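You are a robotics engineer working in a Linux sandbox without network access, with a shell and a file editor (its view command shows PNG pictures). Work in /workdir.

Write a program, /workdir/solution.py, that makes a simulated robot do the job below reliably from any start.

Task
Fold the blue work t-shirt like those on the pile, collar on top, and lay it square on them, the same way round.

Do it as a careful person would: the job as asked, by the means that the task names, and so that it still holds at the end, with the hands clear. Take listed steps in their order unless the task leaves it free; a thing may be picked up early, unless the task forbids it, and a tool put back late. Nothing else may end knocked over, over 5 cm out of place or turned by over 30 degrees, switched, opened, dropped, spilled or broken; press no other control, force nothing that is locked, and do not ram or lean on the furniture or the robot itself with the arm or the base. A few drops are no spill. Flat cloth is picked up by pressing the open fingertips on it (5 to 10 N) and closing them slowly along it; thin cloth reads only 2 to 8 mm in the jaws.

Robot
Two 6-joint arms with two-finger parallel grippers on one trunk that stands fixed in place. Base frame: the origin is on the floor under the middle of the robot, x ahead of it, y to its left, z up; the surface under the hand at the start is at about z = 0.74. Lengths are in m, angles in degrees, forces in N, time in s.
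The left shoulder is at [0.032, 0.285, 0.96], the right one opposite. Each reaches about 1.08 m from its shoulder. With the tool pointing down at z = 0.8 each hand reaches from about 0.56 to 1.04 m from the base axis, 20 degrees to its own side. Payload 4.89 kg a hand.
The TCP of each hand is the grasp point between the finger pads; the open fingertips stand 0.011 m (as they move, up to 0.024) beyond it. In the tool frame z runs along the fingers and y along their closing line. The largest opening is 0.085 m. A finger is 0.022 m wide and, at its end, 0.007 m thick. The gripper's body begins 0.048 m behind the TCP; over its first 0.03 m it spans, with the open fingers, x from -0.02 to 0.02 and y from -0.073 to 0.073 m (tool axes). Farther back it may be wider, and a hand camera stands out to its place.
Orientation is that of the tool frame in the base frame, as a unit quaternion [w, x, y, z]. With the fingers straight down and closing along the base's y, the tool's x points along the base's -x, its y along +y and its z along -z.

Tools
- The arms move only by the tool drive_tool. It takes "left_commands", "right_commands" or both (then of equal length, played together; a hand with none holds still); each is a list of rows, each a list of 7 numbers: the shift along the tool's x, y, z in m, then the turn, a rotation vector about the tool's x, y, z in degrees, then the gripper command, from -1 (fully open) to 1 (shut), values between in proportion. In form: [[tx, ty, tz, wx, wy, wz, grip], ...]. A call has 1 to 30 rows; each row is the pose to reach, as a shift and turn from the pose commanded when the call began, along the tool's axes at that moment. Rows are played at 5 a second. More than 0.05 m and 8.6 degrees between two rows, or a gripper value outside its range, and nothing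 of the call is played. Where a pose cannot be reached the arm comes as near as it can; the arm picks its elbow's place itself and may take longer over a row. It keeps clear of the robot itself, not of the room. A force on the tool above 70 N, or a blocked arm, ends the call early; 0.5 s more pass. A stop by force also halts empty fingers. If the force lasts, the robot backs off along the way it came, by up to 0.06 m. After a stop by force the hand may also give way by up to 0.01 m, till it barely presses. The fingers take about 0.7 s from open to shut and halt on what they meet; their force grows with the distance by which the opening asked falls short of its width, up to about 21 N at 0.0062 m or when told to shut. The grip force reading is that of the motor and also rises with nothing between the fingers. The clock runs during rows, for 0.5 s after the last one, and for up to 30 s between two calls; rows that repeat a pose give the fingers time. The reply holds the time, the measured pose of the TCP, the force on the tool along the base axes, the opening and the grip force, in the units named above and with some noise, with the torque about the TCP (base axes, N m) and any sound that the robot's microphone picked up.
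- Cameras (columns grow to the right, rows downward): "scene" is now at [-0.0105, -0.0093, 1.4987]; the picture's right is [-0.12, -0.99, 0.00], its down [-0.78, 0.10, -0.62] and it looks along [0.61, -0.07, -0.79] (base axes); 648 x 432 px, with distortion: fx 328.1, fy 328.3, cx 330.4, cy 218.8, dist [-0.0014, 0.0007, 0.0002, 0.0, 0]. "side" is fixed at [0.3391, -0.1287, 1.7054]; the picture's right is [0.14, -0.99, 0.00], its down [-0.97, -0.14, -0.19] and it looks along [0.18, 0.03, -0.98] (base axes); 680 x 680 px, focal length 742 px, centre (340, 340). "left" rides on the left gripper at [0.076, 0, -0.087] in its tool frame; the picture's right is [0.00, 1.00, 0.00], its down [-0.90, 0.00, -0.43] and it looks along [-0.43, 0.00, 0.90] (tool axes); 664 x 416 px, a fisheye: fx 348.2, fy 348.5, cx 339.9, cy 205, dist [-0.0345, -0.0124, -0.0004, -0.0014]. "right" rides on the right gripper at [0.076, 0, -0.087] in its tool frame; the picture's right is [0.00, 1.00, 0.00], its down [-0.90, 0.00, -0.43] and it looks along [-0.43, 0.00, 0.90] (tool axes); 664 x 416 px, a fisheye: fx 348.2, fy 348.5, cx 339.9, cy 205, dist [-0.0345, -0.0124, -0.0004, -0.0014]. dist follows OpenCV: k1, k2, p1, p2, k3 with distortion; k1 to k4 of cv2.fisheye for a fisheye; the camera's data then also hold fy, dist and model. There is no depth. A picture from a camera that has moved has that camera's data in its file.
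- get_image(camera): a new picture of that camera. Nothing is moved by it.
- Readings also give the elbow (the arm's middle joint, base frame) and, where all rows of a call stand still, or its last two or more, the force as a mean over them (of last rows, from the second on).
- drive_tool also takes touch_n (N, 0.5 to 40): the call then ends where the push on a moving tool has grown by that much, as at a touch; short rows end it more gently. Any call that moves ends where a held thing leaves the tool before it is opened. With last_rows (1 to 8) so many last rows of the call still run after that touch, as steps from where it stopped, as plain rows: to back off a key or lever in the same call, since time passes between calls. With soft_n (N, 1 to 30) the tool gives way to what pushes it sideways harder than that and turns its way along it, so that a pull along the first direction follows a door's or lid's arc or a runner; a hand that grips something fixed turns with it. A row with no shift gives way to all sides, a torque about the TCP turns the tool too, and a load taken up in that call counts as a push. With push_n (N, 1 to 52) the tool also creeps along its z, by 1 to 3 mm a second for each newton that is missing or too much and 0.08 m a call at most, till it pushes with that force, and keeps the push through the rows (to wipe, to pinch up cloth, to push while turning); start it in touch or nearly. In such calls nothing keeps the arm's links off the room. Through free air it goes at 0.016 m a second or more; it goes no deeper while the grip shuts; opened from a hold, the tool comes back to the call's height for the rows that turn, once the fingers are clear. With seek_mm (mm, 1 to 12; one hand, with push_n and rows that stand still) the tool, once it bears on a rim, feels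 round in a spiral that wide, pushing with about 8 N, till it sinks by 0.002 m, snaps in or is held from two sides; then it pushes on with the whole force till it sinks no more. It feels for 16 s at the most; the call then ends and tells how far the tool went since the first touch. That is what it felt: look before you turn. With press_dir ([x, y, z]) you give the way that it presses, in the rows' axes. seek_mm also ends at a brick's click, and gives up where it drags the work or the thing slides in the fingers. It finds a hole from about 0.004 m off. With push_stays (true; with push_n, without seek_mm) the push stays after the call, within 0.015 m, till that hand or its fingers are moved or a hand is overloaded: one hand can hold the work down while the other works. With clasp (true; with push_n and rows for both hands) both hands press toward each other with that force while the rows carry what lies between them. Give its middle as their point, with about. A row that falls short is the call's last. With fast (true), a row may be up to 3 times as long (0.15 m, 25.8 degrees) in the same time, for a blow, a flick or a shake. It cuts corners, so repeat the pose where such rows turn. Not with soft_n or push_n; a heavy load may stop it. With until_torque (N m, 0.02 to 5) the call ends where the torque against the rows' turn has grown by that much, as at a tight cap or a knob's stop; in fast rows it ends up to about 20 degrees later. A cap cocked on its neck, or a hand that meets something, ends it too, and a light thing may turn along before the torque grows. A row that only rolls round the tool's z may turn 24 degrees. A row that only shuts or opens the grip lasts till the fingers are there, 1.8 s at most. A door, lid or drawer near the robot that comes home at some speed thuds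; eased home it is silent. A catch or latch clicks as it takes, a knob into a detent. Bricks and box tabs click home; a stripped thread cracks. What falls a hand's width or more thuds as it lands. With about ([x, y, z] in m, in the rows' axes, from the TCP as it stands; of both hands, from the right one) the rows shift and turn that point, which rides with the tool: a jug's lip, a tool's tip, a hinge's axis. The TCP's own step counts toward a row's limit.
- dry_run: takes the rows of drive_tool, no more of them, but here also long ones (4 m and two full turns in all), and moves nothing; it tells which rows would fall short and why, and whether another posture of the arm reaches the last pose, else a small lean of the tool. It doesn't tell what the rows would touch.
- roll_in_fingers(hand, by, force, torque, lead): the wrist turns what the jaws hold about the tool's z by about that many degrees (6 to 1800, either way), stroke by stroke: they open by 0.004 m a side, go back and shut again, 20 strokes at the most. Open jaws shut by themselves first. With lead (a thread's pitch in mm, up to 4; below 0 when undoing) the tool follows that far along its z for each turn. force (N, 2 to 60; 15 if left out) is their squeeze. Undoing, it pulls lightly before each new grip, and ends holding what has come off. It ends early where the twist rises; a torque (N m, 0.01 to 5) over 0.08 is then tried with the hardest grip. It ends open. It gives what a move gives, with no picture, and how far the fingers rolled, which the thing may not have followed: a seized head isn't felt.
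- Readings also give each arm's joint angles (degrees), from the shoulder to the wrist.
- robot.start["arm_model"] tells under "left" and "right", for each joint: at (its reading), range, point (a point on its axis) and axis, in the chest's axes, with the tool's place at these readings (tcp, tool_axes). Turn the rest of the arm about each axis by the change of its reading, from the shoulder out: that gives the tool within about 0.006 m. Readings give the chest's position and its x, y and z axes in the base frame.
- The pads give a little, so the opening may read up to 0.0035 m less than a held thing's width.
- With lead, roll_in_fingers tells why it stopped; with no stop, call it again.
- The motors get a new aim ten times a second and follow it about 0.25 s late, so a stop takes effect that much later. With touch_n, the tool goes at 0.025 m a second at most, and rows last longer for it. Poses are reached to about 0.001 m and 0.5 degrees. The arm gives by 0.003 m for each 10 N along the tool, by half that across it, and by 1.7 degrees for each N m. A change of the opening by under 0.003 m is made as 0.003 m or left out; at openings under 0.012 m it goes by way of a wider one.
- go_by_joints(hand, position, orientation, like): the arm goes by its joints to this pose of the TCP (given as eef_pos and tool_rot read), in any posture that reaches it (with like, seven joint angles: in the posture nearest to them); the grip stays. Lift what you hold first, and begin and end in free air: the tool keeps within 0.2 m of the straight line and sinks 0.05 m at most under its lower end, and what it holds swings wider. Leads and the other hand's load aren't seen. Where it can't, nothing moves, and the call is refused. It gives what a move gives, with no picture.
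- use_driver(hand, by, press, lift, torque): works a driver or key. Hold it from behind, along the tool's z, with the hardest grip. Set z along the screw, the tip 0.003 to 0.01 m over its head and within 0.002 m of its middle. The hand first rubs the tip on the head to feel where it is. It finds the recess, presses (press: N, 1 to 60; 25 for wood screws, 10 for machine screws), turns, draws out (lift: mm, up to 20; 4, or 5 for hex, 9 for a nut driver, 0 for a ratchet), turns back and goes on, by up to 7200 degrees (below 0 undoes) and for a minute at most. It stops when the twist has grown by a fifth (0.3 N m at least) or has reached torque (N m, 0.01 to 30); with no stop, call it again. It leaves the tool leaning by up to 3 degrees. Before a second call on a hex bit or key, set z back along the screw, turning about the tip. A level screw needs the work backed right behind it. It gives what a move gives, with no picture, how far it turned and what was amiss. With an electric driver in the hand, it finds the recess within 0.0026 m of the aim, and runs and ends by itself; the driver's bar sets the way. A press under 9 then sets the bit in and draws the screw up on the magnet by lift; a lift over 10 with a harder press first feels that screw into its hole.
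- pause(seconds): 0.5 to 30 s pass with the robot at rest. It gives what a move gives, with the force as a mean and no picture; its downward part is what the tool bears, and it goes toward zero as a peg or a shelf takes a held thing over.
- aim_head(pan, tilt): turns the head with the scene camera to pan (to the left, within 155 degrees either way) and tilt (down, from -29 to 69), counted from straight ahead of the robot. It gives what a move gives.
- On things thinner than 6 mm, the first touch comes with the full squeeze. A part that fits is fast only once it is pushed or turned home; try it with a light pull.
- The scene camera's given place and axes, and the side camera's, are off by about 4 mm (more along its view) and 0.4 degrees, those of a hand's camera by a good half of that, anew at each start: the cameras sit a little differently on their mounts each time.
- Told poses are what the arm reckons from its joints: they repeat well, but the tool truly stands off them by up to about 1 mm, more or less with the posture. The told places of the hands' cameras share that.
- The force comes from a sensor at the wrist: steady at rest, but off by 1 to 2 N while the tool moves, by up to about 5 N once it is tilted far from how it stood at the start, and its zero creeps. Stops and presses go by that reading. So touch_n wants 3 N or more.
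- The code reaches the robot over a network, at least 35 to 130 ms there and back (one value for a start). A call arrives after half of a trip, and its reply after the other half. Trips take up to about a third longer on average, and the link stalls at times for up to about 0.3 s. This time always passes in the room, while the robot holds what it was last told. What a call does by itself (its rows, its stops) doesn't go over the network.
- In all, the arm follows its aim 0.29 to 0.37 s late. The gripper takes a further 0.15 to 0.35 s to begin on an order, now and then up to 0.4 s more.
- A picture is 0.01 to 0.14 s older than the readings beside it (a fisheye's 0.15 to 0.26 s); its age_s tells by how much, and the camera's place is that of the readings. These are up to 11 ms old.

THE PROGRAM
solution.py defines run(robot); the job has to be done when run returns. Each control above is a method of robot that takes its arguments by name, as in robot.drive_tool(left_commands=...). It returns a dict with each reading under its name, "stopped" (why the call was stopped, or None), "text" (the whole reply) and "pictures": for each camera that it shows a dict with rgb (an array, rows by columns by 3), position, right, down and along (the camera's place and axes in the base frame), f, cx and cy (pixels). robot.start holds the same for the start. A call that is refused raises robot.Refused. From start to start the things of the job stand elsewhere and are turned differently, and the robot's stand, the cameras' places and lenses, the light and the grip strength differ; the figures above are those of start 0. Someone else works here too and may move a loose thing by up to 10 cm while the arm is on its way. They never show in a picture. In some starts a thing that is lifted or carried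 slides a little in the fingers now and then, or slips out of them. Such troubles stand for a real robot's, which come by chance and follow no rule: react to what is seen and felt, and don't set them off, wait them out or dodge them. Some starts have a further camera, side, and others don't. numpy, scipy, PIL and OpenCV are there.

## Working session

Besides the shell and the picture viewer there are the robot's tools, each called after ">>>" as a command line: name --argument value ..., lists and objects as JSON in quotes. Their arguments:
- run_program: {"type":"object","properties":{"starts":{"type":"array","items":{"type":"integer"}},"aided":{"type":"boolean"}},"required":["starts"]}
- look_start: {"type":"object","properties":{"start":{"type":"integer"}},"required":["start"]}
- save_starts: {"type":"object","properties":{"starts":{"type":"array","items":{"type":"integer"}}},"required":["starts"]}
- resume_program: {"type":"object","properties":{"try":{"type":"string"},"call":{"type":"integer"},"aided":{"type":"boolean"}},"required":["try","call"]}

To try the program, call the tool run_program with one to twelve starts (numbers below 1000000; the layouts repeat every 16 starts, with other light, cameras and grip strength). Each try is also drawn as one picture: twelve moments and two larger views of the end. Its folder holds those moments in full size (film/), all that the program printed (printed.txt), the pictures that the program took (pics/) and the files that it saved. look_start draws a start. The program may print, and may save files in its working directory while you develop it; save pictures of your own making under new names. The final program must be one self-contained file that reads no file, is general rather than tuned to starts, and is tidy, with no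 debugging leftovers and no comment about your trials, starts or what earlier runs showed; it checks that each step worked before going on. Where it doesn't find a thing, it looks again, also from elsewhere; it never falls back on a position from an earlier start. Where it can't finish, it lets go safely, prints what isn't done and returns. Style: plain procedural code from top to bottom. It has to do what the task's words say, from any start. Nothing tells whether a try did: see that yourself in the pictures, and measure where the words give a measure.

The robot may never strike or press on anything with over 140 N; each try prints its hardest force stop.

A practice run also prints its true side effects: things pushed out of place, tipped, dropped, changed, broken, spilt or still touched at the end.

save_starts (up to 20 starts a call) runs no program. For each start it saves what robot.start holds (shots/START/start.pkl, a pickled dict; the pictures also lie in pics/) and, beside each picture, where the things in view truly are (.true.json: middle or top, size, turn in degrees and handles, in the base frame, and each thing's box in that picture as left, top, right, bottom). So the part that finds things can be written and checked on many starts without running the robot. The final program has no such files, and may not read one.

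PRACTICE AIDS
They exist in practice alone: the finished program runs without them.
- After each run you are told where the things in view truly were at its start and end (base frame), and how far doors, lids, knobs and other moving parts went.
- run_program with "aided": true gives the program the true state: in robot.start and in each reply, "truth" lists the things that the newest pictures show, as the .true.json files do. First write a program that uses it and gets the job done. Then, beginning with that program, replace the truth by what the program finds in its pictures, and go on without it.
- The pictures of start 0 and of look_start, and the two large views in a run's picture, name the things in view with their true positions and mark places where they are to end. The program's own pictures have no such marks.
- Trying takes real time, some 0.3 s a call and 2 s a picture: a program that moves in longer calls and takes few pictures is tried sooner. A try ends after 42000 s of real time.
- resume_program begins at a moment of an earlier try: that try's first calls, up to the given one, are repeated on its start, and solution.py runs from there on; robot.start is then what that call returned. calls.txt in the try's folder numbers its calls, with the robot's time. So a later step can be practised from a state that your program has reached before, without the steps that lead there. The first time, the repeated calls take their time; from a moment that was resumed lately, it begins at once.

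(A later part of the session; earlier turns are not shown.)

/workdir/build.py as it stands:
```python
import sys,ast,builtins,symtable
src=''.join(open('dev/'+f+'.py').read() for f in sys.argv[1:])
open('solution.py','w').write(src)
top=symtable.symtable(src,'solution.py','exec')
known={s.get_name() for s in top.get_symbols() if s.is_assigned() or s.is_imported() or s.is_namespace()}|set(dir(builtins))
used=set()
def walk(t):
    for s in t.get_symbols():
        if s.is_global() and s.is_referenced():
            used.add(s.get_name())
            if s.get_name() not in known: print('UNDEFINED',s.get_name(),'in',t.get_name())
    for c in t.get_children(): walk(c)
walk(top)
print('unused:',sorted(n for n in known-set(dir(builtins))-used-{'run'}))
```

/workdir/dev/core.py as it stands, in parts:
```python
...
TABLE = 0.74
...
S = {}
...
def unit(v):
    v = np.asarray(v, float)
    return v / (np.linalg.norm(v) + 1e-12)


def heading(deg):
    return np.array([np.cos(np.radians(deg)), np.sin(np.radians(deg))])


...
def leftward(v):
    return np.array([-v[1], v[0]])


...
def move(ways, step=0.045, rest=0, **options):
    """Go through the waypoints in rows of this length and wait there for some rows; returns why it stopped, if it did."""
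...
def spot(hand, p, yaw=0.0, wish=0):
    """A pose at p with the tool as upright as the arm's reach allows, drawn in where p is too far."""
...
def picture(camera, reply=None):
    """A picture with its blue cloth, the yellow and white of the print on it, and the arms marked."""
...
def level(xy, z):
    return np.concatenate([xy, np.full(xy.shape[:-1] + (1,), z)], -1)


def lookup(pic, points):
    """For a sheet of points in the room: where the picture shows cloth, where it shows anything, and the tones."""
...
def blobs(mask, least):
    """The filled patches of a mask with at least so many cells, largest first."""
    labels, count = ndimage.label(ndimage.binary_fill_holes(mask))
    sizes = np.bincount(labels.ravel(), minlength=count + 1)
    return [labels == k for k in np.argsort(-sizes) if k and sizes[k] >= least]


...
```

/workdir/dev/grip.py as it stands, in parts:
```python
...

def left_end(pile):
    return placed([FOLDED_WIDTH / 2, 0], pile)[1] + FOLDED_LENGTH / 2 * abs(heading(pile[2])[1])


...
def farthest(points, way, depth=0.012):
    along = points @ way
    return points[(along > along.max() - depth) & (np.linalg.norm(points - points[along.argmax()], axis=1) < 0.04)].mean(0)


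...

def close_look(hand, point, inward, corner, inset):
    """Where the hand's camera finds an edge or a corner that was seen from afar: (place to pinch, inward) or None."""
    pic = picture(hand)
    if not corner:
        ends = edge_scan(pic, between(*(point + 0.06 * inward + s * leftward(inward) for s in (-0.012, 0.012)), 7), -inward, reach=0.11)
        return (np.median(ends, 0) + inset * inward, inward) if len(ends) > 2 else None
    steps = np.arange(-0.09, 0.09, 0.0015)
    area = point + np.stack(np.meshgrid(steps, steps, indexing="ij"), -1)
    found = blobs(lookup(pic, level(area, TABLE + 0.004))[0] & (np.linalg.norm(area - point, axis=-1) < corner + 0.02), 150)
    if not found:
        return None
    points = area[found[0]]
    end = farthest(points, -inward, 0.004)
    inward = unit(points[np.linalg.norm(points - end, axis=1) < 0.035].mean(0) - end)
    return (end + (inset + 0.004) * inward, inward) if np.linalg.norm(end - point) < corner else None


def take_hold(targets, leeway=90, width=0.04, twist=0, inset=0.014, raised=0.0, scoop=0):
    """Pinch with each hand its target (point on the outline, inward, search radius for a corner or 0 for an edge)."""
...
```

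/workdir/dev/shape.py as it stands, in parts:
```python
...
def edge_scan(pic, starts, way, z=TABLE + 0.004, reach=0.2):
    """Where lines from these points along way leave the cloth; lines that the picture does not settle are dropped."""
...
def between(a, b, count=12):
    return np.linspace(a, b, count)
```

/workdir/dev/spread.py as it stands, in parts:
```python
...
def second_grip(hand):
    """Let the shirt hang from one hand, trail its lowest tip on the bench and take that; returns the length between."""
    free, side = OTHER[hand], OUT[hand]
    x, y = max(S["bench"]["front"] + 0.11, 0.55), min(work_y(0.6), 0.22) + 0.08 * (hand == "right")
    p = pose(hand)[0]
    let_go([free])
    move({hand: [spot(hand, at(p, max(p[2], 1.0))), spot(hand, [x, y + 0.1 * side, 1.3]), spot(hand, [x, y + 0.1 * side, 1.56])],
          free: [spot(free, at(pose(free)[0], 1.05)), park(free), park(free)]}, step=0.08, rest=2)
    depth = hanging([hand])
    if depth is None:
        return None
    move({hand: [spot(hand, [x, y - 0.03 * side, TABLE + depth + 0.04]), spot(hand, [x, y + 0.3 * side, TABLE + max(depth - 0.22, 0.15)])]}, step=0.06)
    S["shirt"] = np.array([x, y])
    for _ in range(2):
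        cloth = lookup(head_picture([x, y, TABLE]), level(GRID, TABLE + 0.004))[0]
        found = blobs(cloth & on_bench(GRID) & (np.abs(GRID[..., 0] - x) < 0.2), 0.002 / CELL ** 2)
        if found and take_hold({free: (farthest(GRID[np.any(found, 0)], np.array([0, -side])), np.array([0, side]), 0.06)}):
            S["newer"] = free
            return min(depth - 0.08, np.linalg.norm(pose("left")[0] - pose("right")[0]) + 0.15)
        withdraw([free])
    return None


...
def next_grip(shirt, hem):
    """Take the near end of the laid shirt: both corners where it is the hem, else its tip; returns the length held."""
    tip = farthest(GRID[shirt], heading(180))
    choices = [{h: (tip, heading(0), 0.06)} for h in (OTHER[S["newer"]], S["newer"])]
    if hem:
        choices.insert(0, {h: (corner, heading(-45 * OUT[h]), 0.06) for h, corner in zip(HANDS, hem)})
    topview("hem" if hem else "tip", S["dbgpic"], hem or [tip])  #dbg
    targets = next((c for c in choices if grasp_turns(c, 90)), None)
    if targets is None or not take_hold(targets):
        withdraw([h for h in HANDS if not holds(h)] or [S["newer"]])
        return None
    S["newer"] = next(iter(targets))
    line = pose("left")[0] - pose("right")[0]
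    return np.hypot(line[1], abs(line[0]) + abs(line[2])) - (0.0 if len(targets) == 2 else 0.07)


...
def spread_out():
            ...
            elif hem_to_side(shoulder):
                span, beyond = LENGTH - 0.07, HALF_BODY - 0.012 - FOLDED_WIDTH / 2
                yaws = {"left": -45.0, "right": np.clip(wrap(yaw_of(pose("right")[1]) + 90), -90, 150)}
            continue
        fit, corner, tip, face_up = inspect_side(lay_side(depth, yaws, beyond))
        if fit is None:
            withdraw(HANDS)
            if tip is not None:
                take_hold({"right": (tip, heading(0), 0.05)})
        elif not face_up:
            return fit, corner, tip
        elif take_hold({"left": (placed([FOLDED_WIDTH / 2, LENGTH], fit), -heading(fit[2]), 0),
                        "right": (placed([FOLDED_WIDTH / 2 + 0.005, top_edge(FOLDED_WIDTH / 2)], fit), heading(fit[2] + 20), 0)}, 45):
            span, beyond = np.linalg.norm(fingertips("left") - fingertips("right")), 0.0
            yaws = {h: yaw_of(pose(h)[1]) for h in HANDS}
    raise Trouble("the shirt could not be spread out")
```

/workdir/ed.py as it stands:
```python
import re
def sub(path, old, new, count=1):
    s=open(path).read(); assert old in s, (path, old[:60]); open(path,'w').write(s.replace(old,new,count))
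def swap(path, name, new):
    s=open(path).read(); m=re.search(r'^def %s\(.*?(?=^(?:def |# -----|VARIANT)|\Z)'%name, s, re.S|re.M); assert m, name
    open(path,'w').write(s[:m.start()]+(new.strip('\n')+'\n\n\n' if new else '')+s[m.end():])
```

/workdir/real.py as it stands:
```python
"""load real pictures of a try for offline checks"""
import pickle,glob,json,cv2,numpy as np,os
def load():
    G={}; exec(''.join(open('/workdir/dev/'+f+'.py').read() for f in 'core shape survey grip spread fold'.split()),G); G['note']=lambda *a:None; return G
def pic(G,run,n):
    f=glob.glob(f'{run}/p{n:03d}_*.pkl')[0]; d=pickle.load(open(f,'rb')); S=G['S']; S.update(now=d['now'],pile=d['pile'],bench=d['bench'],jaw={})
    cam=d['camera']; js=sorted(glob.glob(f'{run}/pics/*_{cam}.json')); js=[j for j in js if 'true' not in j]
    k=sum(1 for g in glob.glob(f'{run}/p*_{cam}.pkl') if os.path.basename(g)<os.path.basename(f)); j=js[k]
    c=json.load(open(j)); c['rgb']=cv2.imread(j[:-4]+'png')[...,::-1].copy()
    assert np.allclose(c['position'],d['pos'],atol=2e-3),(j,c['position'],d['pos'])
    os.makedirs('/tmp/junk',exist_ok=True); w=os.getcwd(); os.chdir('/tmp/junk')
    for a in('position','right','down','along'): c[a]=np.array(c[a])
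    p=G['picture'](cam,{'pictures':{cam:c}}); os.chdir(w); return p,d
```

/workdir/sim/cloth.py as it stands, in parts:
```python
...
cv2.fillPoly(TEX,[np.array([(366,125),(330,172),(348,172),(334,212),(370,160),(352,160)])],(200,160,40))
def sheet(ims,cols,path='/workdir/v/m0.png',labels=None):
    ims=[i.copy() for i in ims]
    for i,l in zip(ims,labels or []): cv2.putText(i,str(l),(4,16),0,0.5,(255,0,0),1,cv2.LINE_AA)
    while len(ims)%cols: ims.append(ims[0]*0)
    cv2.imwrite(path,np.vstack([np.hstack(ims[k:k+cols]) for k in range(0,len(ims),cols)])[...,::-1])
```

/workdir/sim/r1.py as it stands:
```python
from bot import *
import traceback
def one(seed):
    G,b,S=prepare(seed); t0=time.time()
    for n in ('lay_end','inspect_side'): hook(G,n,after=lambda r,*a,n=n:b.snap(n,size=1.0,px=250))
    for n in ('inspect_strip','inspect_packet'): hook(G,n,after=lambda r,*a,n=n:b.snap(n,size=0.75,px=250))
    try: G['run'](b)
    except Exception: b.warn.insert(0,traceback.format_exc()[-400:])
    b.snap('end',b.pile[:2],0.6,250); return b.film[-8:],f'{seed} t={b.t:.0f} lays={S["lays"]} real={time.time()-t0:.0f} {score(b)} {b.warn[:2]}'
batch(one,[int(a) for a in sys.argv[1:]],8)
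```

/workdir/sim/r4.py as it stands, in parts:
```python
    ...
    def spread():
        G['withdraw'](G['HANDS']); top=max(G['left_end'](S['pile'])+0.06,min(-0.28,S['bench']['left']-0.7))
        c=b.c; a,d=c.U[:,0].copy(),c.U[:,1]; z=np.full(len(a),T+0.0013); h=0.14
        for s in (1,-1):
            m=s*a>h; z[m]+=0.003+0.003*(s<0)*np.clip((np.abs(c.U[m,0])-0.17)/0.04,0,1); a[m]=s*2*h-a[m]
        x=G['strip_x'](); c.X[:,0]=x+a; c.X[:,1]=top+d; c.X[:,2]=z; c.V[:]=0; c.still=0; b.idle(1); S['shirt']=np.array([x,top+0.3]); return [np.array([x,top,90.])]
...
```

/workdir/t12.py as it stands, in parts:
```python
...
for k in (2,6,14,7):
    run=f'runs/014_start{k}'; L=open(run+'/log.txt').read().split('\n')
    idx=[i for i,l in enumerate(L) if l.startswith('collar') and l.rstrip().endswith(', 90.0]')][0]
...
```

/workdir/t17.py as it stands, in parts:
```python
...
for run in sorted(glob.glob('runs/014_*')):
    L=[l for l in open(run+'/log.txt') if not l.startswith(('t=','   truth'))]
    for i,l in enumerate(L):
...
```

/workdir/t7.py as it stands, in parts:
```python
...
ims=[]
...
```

```bash
cd /workdir && cat > t19.py <<'E'
from real import *
import re
G=load(); S=G['S']; ims=[]
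for k in (0,1,5,6,9,11,13):
    run=f'runs/014_start{k}'; last={}
    for l in open(run+'/log.txt'):
        m=re.match(r'\s+pic (\d+) (\w+)',l)
        if m: last[m[2]]=int(m[1])
        m=re.match(r'target (\w+) (\[.*?\]) (\[.*?\]) ([\d.]+) ->\s*$',l)
        if m and float(m[4])>0:
            p,d=pic(G,run,last[m[1]]); pt=np.array(eval(m[2])); steps=np.arange(-0.15,0.15,0.001)
            area=pt+np.stack(np.meshgrid(steps,steps,indexing='ij'),-1); u,v,ok=G['project'](p,G['level'](area,0.744))
            im=cv2.remap(p['rgb'][...,::-1].copy(),u.astype('f4'),v.astype('f4'),1); c,s,_=G['lookup'](p,G['level'](area,0.744)); im[~s]//=2
            im=im[::-1,::-1].copy(); cv2.circle(im,(150,150),60,(0,0,255),1); cv2.putText(im,f'{k} {m[1]} {m[3]}',(3,13),0,0.45,(0,0,255),1); ims.append(im)
while len(ims)%5: ims.append(ims[0]*0)
cv2.imwrite('v/m0.png',np.vstack([np.hstack(ims[i:i+5]) for i in range(0,len(ims),5)]))
E
python3 t19.py
```

```text
(no output)
```

View /workdir/v/m0.png

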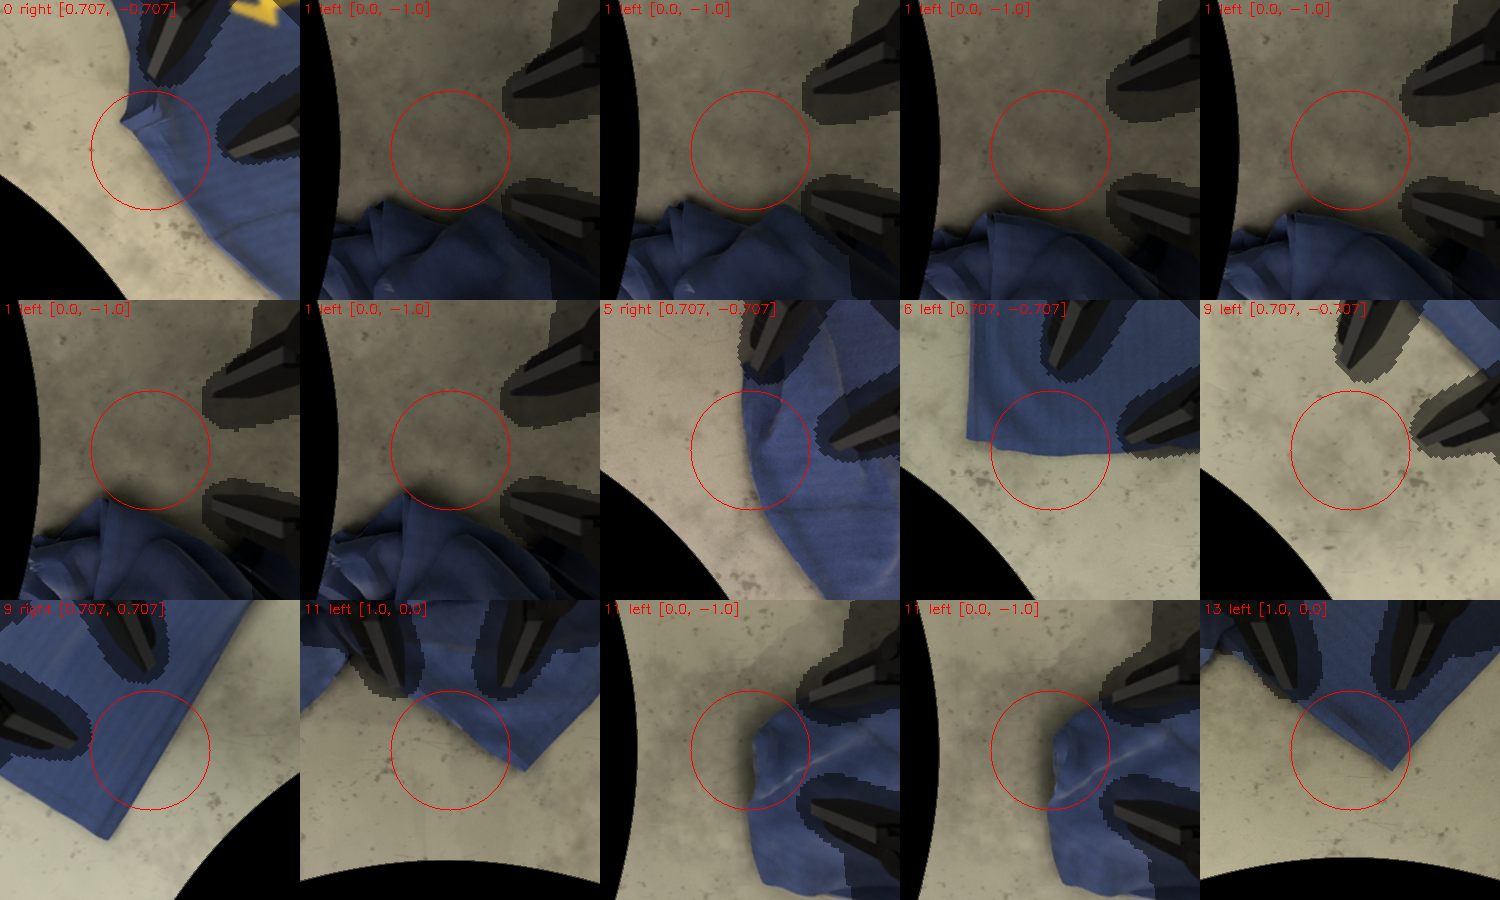

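```bash
cd /workdir && python3 - <<'E'
from ed import sub, swap
swap('dev/grip.py','close_look','''
def close_look(hand, point, inward, corner, inset):
    """Where the hand's camera finds an edge or a corner that was seen from afar: (place to pinch, inward) or None."""
    pic = picture(hand)
    steps = np.arange(-0.12, 0.12, 0.0015)
    area = point + np.stack(np.meshgrid(steps, steps, indexing="ij"), -1)
    found = corner and blobs(lookup(pic, level(area, TABLE + 0.004))[0] & (np.linalg.norm(area - point, axis=-1) < corner + 0.02), 150)
    if found:
        points = area[found[0]]
        end = farthest(points, -inward, 0.004)
        if np.linalg.norm(end - point) < corner:
            inward = unit(points[np.linalg.norm(points - end, axis=1) < 0.035].mean(0) - end)
            return end + (inset + 0.004) * inward, inward
    if 0 < corner < ANY_TIP:
        return None
    ends = edge_scan(pic, between(*(point + 0.06 * inward + s * leftward(inward) for s in (-0.012, 0.012)), 7), -inward, reach=0.11)
    return (np.median(ends, 0) + inset * inward, inward) if len(ends) > 2 else None
''')
sub('dev/grip.py','def left_end(pile):','ANY_TIP = 0.1\n\n\ndef left_end(pile):')
sub('dev/spread.py','''    move({hand: [spot(hand, [x, y - 0.03 * side, TABLE + depth + 0.04]), spot(hand, [x, y + 0.3 * side, TABLE + max(depth - 0.22, 0.15)])]}, step=0.06)
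    S["shirt"] = np.array([x, y])
    for _ in range(2):
''','''    S["shirt"], way = np.array([x, y]), [spot(hand, [x, y - 0.03 * side, TABLE + depth + 0.04])]
    for aside, lower in ((0.3, 0.22), (0.36, 0.36)):
        move({hand: way + [spot(hand, [x, y + aside * side, TABLE + max(depth - lower, 0.15)])]}, step=0.06)
        way = []
''')
sub('dev/spread.py','np.array([0, side]), 0.06)','np.array([0, side]), ANY_TIP)')
sub('dev/spread.py','choices = [{h: (tip, heading(0), 0.06)}','choices = [{h: (tip, heading(0), ANY_TIP)}')
sub('dev/spread.py','take_hold({"right": (tip, heading(0), 0.05)})','take_hold({"right": (tip, heading(0), ANY_TIP)})')
E
python3 build.py core shape survey grip spread fold
cd sim && export OMP_NUM_THREADS=1 OPENBLAS_NUM_THREADS=1 && python3 r1.py 0 1 2 7 8 9 2>&1 | cut -c1-330; grep -h "^target" /tmp/s{0,1,2,7,8,9}/log.txt | awk '{print ($NF=="->")?"none":"ok"}' | sort | uniq -c; cd ..; for k in 0 1 2 3 5 6 7 8 9 11 13 14; do echo $k $(grep -h "^hanging" runs/014_start$k/log.txt | awk '{printf "%.2f/%.2f ", $2,$4}'); done
```

```text
unused: ['clearance']
/workdir/sim/bot.py:165: RuntimeWarning: invalid value encountered in scalar divide
  return f"far {100*(u.max()-.186):+.1f} near {100*(-u.min()-.186):+.1f} left {100*(v.max()-.143):+.1f} right {100*(-v.min()-.143):+.1f} neck {100*(n@[-np.sin(a),np.cos(a)]):+.1f} fill {m.sum()/np.prod(box[1]):.2f} front {(o[...,3]<0).sum()/m.sum():.2f} top {100*(c.X[:,2].max()-0.779):.1f}"
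/workdir/sim/bot.py:165: RuntimeWarning: invalid value encountered in scalar divide
  return f"far {100*(u.max()-.186):+.1f} near {100*(-u.min()-.186):+.1f} left {100*(v.max()-.143):+.1f} right {100*(-v.min()-.143):+.1f} neck {100*(n@[-np.sin(a),np.cos(a)]):+.1f} fill {m.sum()/np.prod(box[1]):.2f} front {(o[...,3]<0).sum()/m.sum():.2f} top {100*(c.X[:,2].max()-0.779):.1f}"
the shirt could not be spread out
the shirt could not be spread out
the shirt could not be spread out
the shirt could not be spread out
the shirt could not be spread out
the shirt could not be spread out
0 t=202 lays=7 real=50 far +49.0 near -18.7 left +81.5 right -53.1 neck +77.1 fill nan front nan top 4.5 []
1 t=197 lays=7 real=68 far +55.1 near -33.9 left +66.6 right -42.2 neck +74.9 fill nan front nan top 10.9 []
2 t=205 lays=8 real=48 far +13.3 near -13.1 left +64.6 right -32.8 neck +23.0 fill 0.77 front 0.54 top 5.1 []
7 t=191 lays=7 real=45 far -10.4 near +30.3 left +78.8 right -39.5 neck +39.3 fill 0.52 front 0.00 top 5.3 []
8 t=210 lays=8 real=50 far +53.7 near -31.4 left +60.1 right -25.9 neck +27.5 fill 0.65 front 0.00 top 0.2 []
9 t=196 lays=7 real=52 far +1.0 near +23.5 left +70.0 right -28.8 neck +79.0 fill 0.80 front 0.95 top 1.6 []
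      3 none
     63 ok
0 0.72/0.00 0.36/0.69 0.61/0.46 0.58/0.62 0.76/0.00 0.38/0.74 0.42/0.68 0.66/0.46 0.74/0.00 0.48/0.72
1 0.73/0.00 0.41/0.71 0.54/0.57 0.59/0.37 0.38/0.63 0.70/0.00 0.70/0.00 0.70/0.00
2 0.74/0.00 0.50/0.72 0.61/0.33 0.73/0.00 0.31/0.69 0.54/0.51 0.64/0.49 0.56/0.67
3 0.74/0.00 0.44/0.70 0.54/0.56 0.63/0.48 0.42/0.73 0.64/0.00 0.45/0.66 0.52/0.64 0.44/0.66
5 0.63/0.00 0.32/0.56 0.58/0.43 0.67/0.59 0.76/0.00 0.42/0.75 0.42/0.68 0.63/0.46 0.73/0.00 0.39/0.67
6 0.72/0.00 0.40/0.69 0.53/0.56 0.60/0.47 0.49/0.64 0.65/0.00 0.46/0.66 0.39/0.76 0.51/0.65
7 0.64/0.00 0.44/0.60 0.56/0.56 0.65/0.47 0.56/0.62 0.50/0.54 0.54/0.50
8 0.77/0.00 0.32/0.71 0.68/0.40 0.81/0.00 0.44/0.81 0.62/0.33 0.78/0.00 0.39/0.71 0.47/0.59 0.69/0.33
9 0.70/0.00 0.33/0.66 0.66/0.39 0.74/0.00 0.36/0.73 0.60/0.48 0.50/0.71 0.87/0.00 0.52/0.77 0.54/0.00 0.43/0.52
11 0.75/0.00 0.44/0.73 0.62/0.32 0.70/0.00 0.37/0.66 0.67/0.00 0.70/0.00 0.44/0.68 0.53/0.52 0.63/0.46
13 0.72/0.00 0.38/0.70 0.70/0.46 0.83/0.00 0.44/0.82 0.64/0.32 0.83/0.00 0.42/0.76 0.68/0.00 0.53/0.68 0.54/0.65
14 0.69/0.00 0.26/0.69 0.59/0.56 0.39/0.77 0.48/0.67 0.60/0.47 0.54/0.64 0.53/0.48
```

View /workdir/v/m0.png

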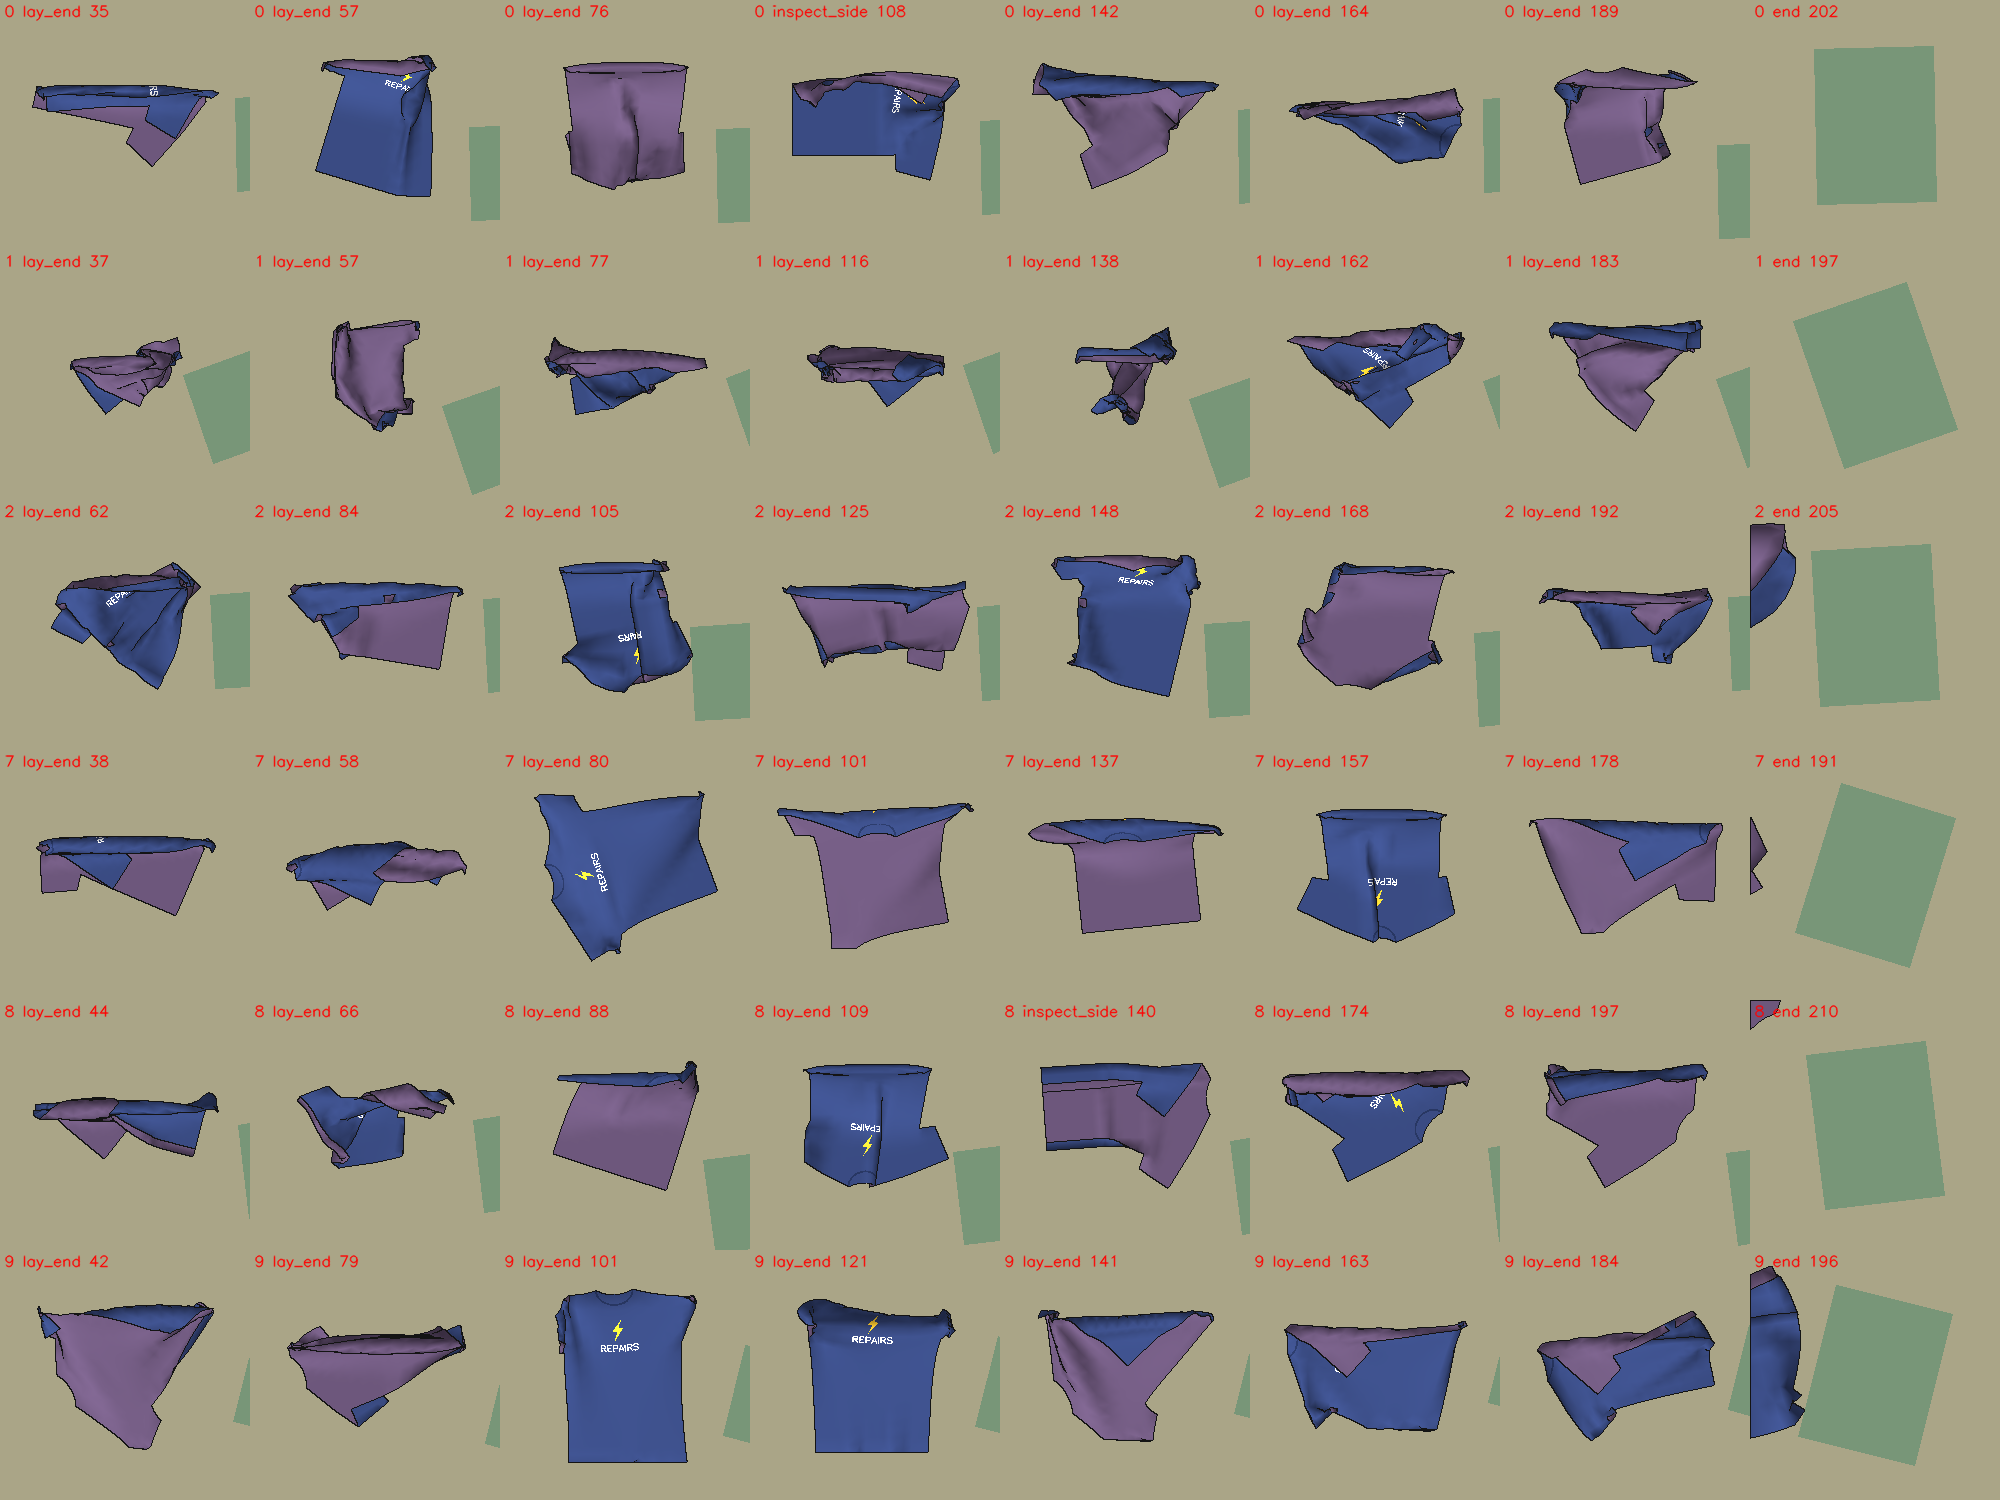

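```bash
cd /workdir && for k in 0 1 2 7 8 9; do echo $k $(grep -h "^hanging\|^hem?" /tmp/s$k/log.txt | awk '{if ($1=="hanging") printf "%.2f/%.2f ", $2,$4; else printf "(%s) ", $0}'); done; cp v/m0.png v/m1.png
```

```text
0 0.74/0.00 0.38/0.70 0.60/0.47 (hem? 0.456 0.005 0.025) 0.69/0.51 0.48/0.69 0.74/0.00 0.45/0.73 0.31/0.64 0.71/0.56
1 0.33/0.00 0.27/0.37 0.60/0.32 0.28/0.63 0.39/0.00 0.23/0.51 0.39/0.38 0.39/0.70 0.42/0.59
2 0.56/0.00 0.28/0.57 0.38/0.47 0.37/0.70 0.58/0.44 (hem? 0.505 0.089 0.124) 0.41/0.70 0.59/0.53 (hem? 0.423 0.007 0.024) 0.59/0.46 (hem? 0.489 0.072 0.097) 0.34/0.66
7 0.69/0.00 0.40/0.69 0.22/0.70 0.58/0.67 0.50/0.78 (hem? 0.447 0.018 0.038) 0.78/0.00 0.53/0.77 (hem? 0.46 0.001 0.006) 0.71/0.52 0.39/0.78
8 0.78/0.00 0.29/0.75 0.30/0.64 0.67/0.52 (hem? 0.46 0.002 0.009) 0.69/0.52 0.53/0.70 0.76/0.00 0.50/0.74 0.54/0.65
9 0.69/0.00 0.51/0.71 0.62/0.00 0.45/0.71 0.60/0.55 (hem? 0.462 0.01 0.015) 0.44/0.58 0.45/0.66 0.38/0.71 0.33/0.67
```

```bash
cd /workdir && grep -v "truth\|   pic" /tmp/s9/log.txt | cut -c1-170 | sed -n '/^hanging 0.6.* 0.5/,$p' | head -24
```

```text
hanging 0.604 276 0.548
t=100.5 n=19 real=1 | l [1.004 0.266 0.925] F[-6.4, -4.3, -2.2] w=0.004 | r [ 1.004 -0.266  0.925] F[-5.6, 4.2, -1.7] w=0.004
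hem? 0.462 0.01 0.015
t=103.3 n=1 real=0 | l [1.004 0.266 0.925] F[0.0, 0.0, 0.0] w=0.045 | r [ 1.004 -0.266  0.925] F[0.0, 0.0, 0.0] w=0.045
t=106.0 n=10 real=1 | l [0.389 0.234 0.882] F[0.0, 0.0, 0.0] w=0.045 | r [ 0.387 -0.228  0.882] F[0.0, 0.0, 0.0] w=0.045
target left [0.389, 0.234] [0.707, -0.707] 0.06 -> [0.383, 0.249] [0.657, -0.754]
target right [0.387, -0.228] [0.707, 0.707] 0.06 -> [0.372, -0.249] [0.784, 0.62]
t=108.3 n=6 real=0 | l [0.383 0.249 0.762] F[0.0, 0.0, 0.0] w=0.04 | r [ 0.378 -0.249  0.762] F[0.0, 0.0, 0.0] w=0.04
t=109.8 n=2 real=0 | l [0.383 0.249 0.764] F[-0.2, -0.8, -0.5] w=0.004 | r [ 0.378 -0.249  0.764] F[-0.1, 0.8, -0.1] w=0.004
t=112.8 n=11 real=1 | l [0.5   0.249 1.4  ] F[0.0, -0.9, -0.5] w=0.004 | r [ 0.5   -0.249  1.4  ] F[-0.0, 0.9, -0.5] w=0.004
t=115.1 n=9 real=1 | l [0.5   0.289 1.4  ] F[0.1, -4.0, -0.5] w=0.004 | r [ 0.5   -0.289  1.4  ] F[-0.1, 4.0, -0.5] w=0.004
hanging 0.44 0 0.578
t=120.6 n=17 real=1 | l [0.84  0.282 0.887] F[-5.0, -4.8, -1.7] w=0.004 | r [ 0.84  -0.282  0.887] F[-3.2, 4.5, -1.1] w=0.004
t=123.4 n=1 real=0 | l [0.84  0.282 0.887] F[-1.9, 0.1, -0.7] w=0.004 | r [ 0.84  -0.282  0.887] F[0.0, 0.0, 0.0] w=0.045
t=126.1 n=10 real=1 | l [0.84  0.282 0.887] F[-1.9, 0.1, -0.7] w=0.004 | r [0.378 0.103 0.882] F[0.0, 0.0, 0.0] w=0.045
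target right [0.369, 0.103] [1.0, 0.0] 0.1 -> [0.367, 0.073] [0.953, 0.303]
t=128.2 n=6 real=0 | l [0.84  0.282 0.887] F[-1.9, 0.1, -0.7] w=0.004 | r [0.378 0.073 0.762] F[0.0, 0.0, 0.0] w=0.04
t=129.7 n=2 real=0 | l [0.84  0.282 0.887] F[-1.9, 0.1, -0.7] w=0.004 | r [0.378 0.073 0.764] F[0.3, 0.1, 0.0] w=0.004
t=133.0 n=13 real=1 | l [0.5   0.275 1.4  ] F[0.0, -0.3, -0.6] w=0.004 | r [ 0.5   -0.275  1.4  ] F[-0.0, 0.3, -0.4] w=0.004
t=135.9 n=8 real=1 | l [0.5   0.329 1.4  ] F[0.1, -3.3, -0.5] w=0.004 | r [ 0.5   -0.329  1.4  ] F[-0.1, 3.3, -0.4] w=0.004
hanging 0.452 0 0.657
t=141.4 n=17 real=1 | l [0.852 0.352 0.89 ] F[-4.2, -4.3, -1.5] w=0.004 | r [ 0.852 -0.29   0.89 ] F[-1.9, 3.3, -0.8] w=0.004
t=144.2 n=1 real=0 | l [0.852 0.352 0.89 ] F[0.0, 0.0, 0.0] w=0.045 | r [ 0.852 -0.29   0.89 ] F[0.0, 0.1, -0.2] w=0.004
t=146.9 n=10 real=1 | l [ 0.378 -0.026  0.882] F[0.0, 0.0, 0.0] w=0.045 | r [ 0.852 -0.29   0.89 ] F[0.0, 0.1, -0.2] w=0.004
```

```bash
cd /workdir && cp solution.py old/solution_015.py && rm -rf old/dev015 && cp -r dev old/dev015
```

```text
(no output)
```

>>> run_program --starts '[0,1,2,3,5,6,7,8,9,11,13,14]' --aided true

```text
start 0: the program ran to its end; ended at 227 s after 130 calls; force stops 0; side effects: none; picture: runs/017_start0/film.png
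truly, at the start (base frame, m): blue work t-shirt middle [0.54, -0.075, 0.781], its own corners (two of the hem, then the upper outer ends) [[0.399, -0.052, 0.742], [0.538, -0.056, 0.741], [0.467, -0.164, 0.743], [0.46, -0.007, 0.741]], the middle of its top edge [0.68, -0.062, 0.749], 13% lying open; folded blue work t-shirt middle [0.542, -0.512, 0.769], turned -89.0 degrees; folded blue work t-shirt middle [0.559, -0.508, 0.749], turned -92.0 degrees
truly, at the end (base frame, m): blue work t-shirt middle [0.77, 0.14, 0.75], its own corners (two of the hem, then the upper outer ends) [[0.864, -0.206, 0.764], [0.791, -0.046, 0.741], [0.876, 0.494, 0.752], [0.491, 0.008, 0.748]], the middle of its top edge [0.63, 0.347, 0.756], 58% lying open; folded blue work t-shirt middle [0.542, -0.512, 0.769], turned -89.0 degrees; folded blue work t-shirt middle [0.559, -0.508, 0.749], turned -92.0 degrees
the shirt could not be spread out

start 1: the program ran to its end; ended at 204 s after 121 calls; force stops 0; side effects: none; picture: runs/017_start1/film.png
truly, at the start (base frame, m): blue work t-shirt middle [0.53, 0.131, 0.781], its own corners (two of the hem, then the upper outer ends) [[0.387, 0.139, 0.742], [0.525, 0.149, 0.741], [0.466, 0.035, 0.743], [0.443, 0.19, 0.741]], the middle of its top edge [0.667, 0.158, 0.749], 13% lying open; folded blue work t-shirt middle [0.465, -0.241, 0.769], turned -71.0 degrees; folded blue work t-shirt middle [0.476, -0.235, 0.749], turned -74.0 degrees
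truly, at the end (base frame, m): blue work t-shirt middle [0.712, 0.514, 0.749], its own corners (two of the hem, then the upper outer ends) [[0.865, 0.21, 0.744], [0.62, 0.4, 0.749], [0.815, 0.917, 0.75], [0.481, 0.305, 0.746]], the middle of its top edge [0.552, 0.674, 0.742], 52% lying open; folded blue work t-shirt middle [0.465, -0.241, 0.769], turned -71.0 degrees; folded blue work t-shirt middle [0.476, -0.235, 0.749], turned -74.0 degrees
the shirt could not be spread out

start 2: the program ran to its end; ended at 235 s after 142 calls; force stops 0; side effects: none; picture: runs/017_start2/film.png
truly, at the start (base frame, m): blue work t-shirt middle [0.553, 0.116, 0.781], its own corners (two of the hem, then the upper outer ends) [[0.413, 0.092, 0.742], [0.545, 0.132, 0.741], [0.512, 0.008, 0.743], [0.456, 0.154, 0.741]], the middle of its top edge [0.682, 0.172, 0.749], 13% lying open; folded blue work t-shirt middle [0.532, -0.461, 0.769], turned -87.0 degrees; folded blue work t-shirt middle [0.548, -0.454, 0.749], turned -90.0 degrees
truly, at the end (base frame, m): blue work t-shirt middle [0.75, 0.126, 0.748], its own corners (two of the hem, then the upper outer ends) [[0.799, 0.378, 0.75], [0.722, 0.26, 0.747], [0.905, -0.125, 0.763], [0.436, 0.196, 0.741]], the middle of its top edge [0.601, -0.123, 0.742], 62% lying open; folded blue work t-shirt middle [0.532, -0.461, 0.769], turned -87.0 degrees; folded blue work t-shirt middle [0.548, -0.454, 0.749], turned -90.0 degrees
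the shirt could not be spread out

start 3: the program ran to its end; ended at 265 s after 152 calls; force stops 0; side effects: none; picture: runs/017_start3/film.png
truly, at the start (base frame, m): blue work t-shirt middle [0.806, 0.199, 0.781], its own corners (two of the hem, then the upper outer ends) [[0.672, 0.247, 0.742], [0.807, 0.218, 0.741], [0.718, 0.125, 0.743], [0.74, 0.28, 0.741]], the middle of its top edge [0.946, 0.186, 0.749], 13% lying open
truly, at the end (base frame, m): blue work t-shirt middle [0.699, 0.282, 0.755], its own corners (two of the hem, then the upper outer ends) [[0.553, 0.424, 0.742], [0.726, 0.422, 0.744], [0.667, 0.304, 0.755], [0.707, 0.258, 0.745]], the middle of its top edge [0.677, 0.303, 0.771], 24% lying open
the shirt was not laid on the pile

start 5: the program ran to its end; ended at 195 s after 117 calls; force stops 0; side effects: none; picture: runs/017_start5/film.png
truly, at the start (base frame, m): blue work t-shirt middle [0.486, 0.077, 0.781], its own corners (two of the hem, then the upper outer ends) [[0.345, 0.098, 0.742], [0.483, 0.095, 0.741], [0.414, -0.013, 0.743], [0.405, 0.144, 0.741]], the middle of its top edge [0.626, 0.091, 0.749], 13% lying open; folded blue work t-shirt middle [0.538, -0.479, 0.769], turned -95.0 degrees; folded blue work t-shirt middle [0.554, -0.482, 0.749], turned -98.0 degrees
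truly, at the end (base frame, m): blue work t-shirt middle [0.809, -0.013, 0.753], its own corners (two of the hem, then the upper outer ends) [[0.896, 0.254, 0.742], [0.852, 0.164, 0.769], [0.886, -0.266, 0.75], [0.45, 0.049, 0.741]], the middle of its top edge [0.708, -0.223, 0.742], 52% lying open; folded blue work t-shirt middle [0.538, -0.479, 0.769], turned -95.0 degrees; folded blue work t-shirt middle [0.554, -0.482, 0.749], turned -98.0 degrees
the shirt could not be spread out

start 6: the program ran to its end; ended at 200 s after 121 calls; force stops 0; side effects: none; picture: runs/017_start6/film.png
truly, at the start (base frame, m): blue work t-shirt middle [0.563, 0.177, 0.781], its own corners (two of the hem, then the upper outer ends) [[0.423, 0.207, 0.742], [0.561, 0.195, 0.741], [0.485, 0.092, 0.743], [0.486, 0.249, 0.741]], the middle of its top edge [0.703, 0.182, 0.749], 13% lying open; folded blue work t-shirt middle [0.538, -0.295, 0.769], turned -103.0 degrees; folded blue work t-shirt middle [0.553, -0.291, 0.749], turned -105.0 degrees
truly, at the end (base frame, m): blue work t-shirt middle [0.834, 0.31, 0.75], its own corners (two of the hem, then the upper outer ends) [[0.828, 0.056, 0.744], [0.964, 0.176, 0.777], [1.028, 0.598, 0.757], [0.484, 0.3, 0.743]], the middle of its top edge [0.767, 0.551, 0.742], 61% lying open; folded blue work t-shirt middle [0.538, -0.295, 0.769], turned -103.0 degrees; folded blue work t-shirt middle [0.553, -0.291, 0.749], turned -105.0 degrees
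the shirt could not be spread out

start 7: the program ran to its end; ended at 198 s after 112 calls; force stops 0; side effects: none; picture: runs/017_start7/film.png
truly, at the start (base frame, m): blue work t-shirt middle [0.563, -0.425, 0.781], its own corners (two of the hem, then the upper outer ends) [[0.421, -0.411, 0.742], [0.559, -0.407, 0.741], [0.495, -0.518, 0.743], [0.478, -0.362, 0.741]], the middle of its top edge [0.701, -0.404, 0.749], 13% lying open; folded blue work t-shirt middle [0.562, -0.878, 0.769], turned -107.0 degrees; folded blue work t-shirt middle [0.576, -0.87, 0.749], turned -110.0 degrees
truly, at the end (base frame, m): blue work t-shirt middle [0.706, -0.093, 0.75], its own corners (two of the hem, then the upper outer ends) [[0.56, -0.045, 0.758], [0.797, 0.283, 0.744], [0.428, 0.027, 0.741], [0.779, -0.417, 0.755]], the middle of its top edge [0.581, -0.306, 0.742], 52% lying open
the shirt could not be spread out

start 8: the program ran to its end; ended at 200 s after 112 calls; force stops 0; side effects: none; picture: runs/017_start8/film.png
truly, at the start (base frame, m): blue work t-shirt middle [0.531, 0.072, 0.781], its own corners (two of the hem, then the upper outer ends) [[0.391, 0.048, 0.742], [0.523, 0.089, 0.741], [0.491, -0.036, 0.743], [0.433, 0.11, 0.741]], the middle of its top edge [0.66, 0.129, 0.749], 13% lying open
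truly, at the end (base frame, m): blue work t-shirt middle [0.73, 0.199, 0.752], its own corners (two of the hem, then the upper outer ends) [[0.753, -0.176, 0.742], [0.756, 0.214, 0.75], [0.501, 0.309, 0.742], [0.758, 0.356, 0.748]], the middle of its top edge [0.6, 0.392, 0.742], 38% lying open; folded blue work t-shirt middle [0.42, -0.468, 0.769], turned -83.0 degrees; folded blue work t-shirt middle [0.434, -0.455, 0.749], turned -86.0 degrees
the shirt could not be spread out

start 9: the program ran to its end; ended at 327 s after 195 calls; force stops 0; side effects: none; picture: runs/017_start9/film.png
truly, at the start (base frame, m): blue work t-shirt middle [0.567, -0.054, 0.781], its own corners (two of the hem, then the upper outer ends) [[0.425, -0.042, 0.742], [0.563, -0.036, 0.741], [0.501, -0.148, 0.743], [0.482, 0.007, 0.741]], the middle of its top edge [0.706, -0.03, 0.749], 13% lying open; folded blue work t-shirt middle [0.607, -0.564, 0.769], turned -104.0 degrees; folded blue work t-shirt middle [0.622, -0.558, 0.749], turned -107.0 degrees
truly, at the end (base frame, m): blue work t-shirt middle [0.634, -0.56, 0.794], its own corners (two of the hem, then the upper outer ends) [[0.807, -0.457, 0.767], [0.699, -0.726, 0.771], [0.758, -0.692, 0.778], [0.679, -0.549, 0.784]], the middle of its top edge [0.796, -0.506, 0.785], 30% lying open; folded blue work t-shirt middle [0.609, -0.56, 0.769], turned -101.0 degrees; folded blue work t-shirt middle [0.626, -0.556, 0.749], turned -102.0 degrees
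the pile cannot be made out

start 11: the program ran to its end; ended at 208 s after 128 calls; force stops 0; side effects: none; picture: runs/017_start11/film.png
truly, at the start (base frame, m): blue work t-shirt middle [0.591, 0.018, 0.781], its own corners (two of the hem, then the upper outer ends) [[0.451, -0.006, 0.742], [0.583, 0.035, 0.741], [0.551, -0.09, 0.743], [0.493, 0.056, 0.741]], the middle of its top edge [0.72, 0.076, 0.749], 13% lying open; folded blue work t-shirt middle [0.626, -0.464, 0.769], turned -73.0 degrees; folded blue work t-shirt middle [0.638, -0.456, 0.749], turned -75.0 degrees
truly, at the end (base frame, m): blue work t-shirt middle [0.787, 0.167, 0.75], its own corners (two of the hem, then the upper outer ends) [[0.482, 0.376, 0.742], [0.514, -0.083, 0.747], [0.874, -0.138, 0.741], [0.814, 0.507, 0.748]], the middle of its top edge [0.834, 0.173, 0.746], 62% lying open; folded blue work t-shirt middle [0.626, -0.464, 0.769], turned -73.0 degrees; folded blue work t-shirt middle [0.638, -0.456, 0.749], turned -75.0 degrees
the shirt could not be spread out

start 13: the program ran to its end; ended at 221 s after 128 calls; force stops 0; side effects: none; picture: runs/017_start13/film.png
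truly, at the start (base frame, m): blue work t-shirt middle [0.548, -0.001, 0.781], its own corners (two of the hem, then the upper outer ends) [[0.407, 0.019, 0.742], [0.545, 0.017, 0.741], [0.477, -0.092, 0.743], [0.466, 0.065, 0.741]], the middle of its top edge [0.688, 0.015, 0.749], 13% lying open; folded blue work t-shirt middle [0.592, -0.432, 0.769], turned -77.0 degrees
truly, at the end (base frame, m): blue work t-shirt middle [0.742, 0.127, 0.746], its own corners (two of the hem, then the upper outer ends) [[0.565, 0.446, 0.742], [0.834, 0.483, 0.744], [0.73, -0.036, 0.755], [0.503, 0.021, 0.741]], the middle of its top edge [0.798, -0.166, 0.742], 74% lying open; folded blue work t-shirt middle [0.592, -0.432, 0.769], turned -77.0 degrees; folded blue work t-shirt middle [0.604, -0.42, 0.749], turned -79.0 degrees
the sides were not folded

start 14: the program ran to its end; ended at 302 s after 175 calls; force stops 0; side effects: none; picture: runs/017_start14/film.png
truly, at the start (base frame, m): blue work t-shirt middle [0.704, -0.127, 0.781], its own corners (two of the hem, then the upper outer ends) [[0.561, -0.127, 0.742], [0.698, -0.11, 0.741], [0.645, -0.227, 0.743], [0.614, -0.073, 0.741]], the middle of its top edge [0.84, -0.094, 0.749], 13% lying open; folded blue work t-shirt middle [0.727, -0.581, 0.769], turned -73.0 degrees; folded blue work t-shirt middle [0.739, -0.572, 0.749], turned -76.0 degrees
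truly, at the end (base frame, m): blue work t-shirt middle [0.781, -0.575, 0.796], its own corners (two of the hem, then the upper outer ends) [[0.821, -0.391, 0.758], [0.902, -0.61, 0.79], [0.855, -0.585, 0.808], [0.87, -0.499, 0.783]], the middle of its top edge [0.92, -0.489, 0.75], 28% lying open
```

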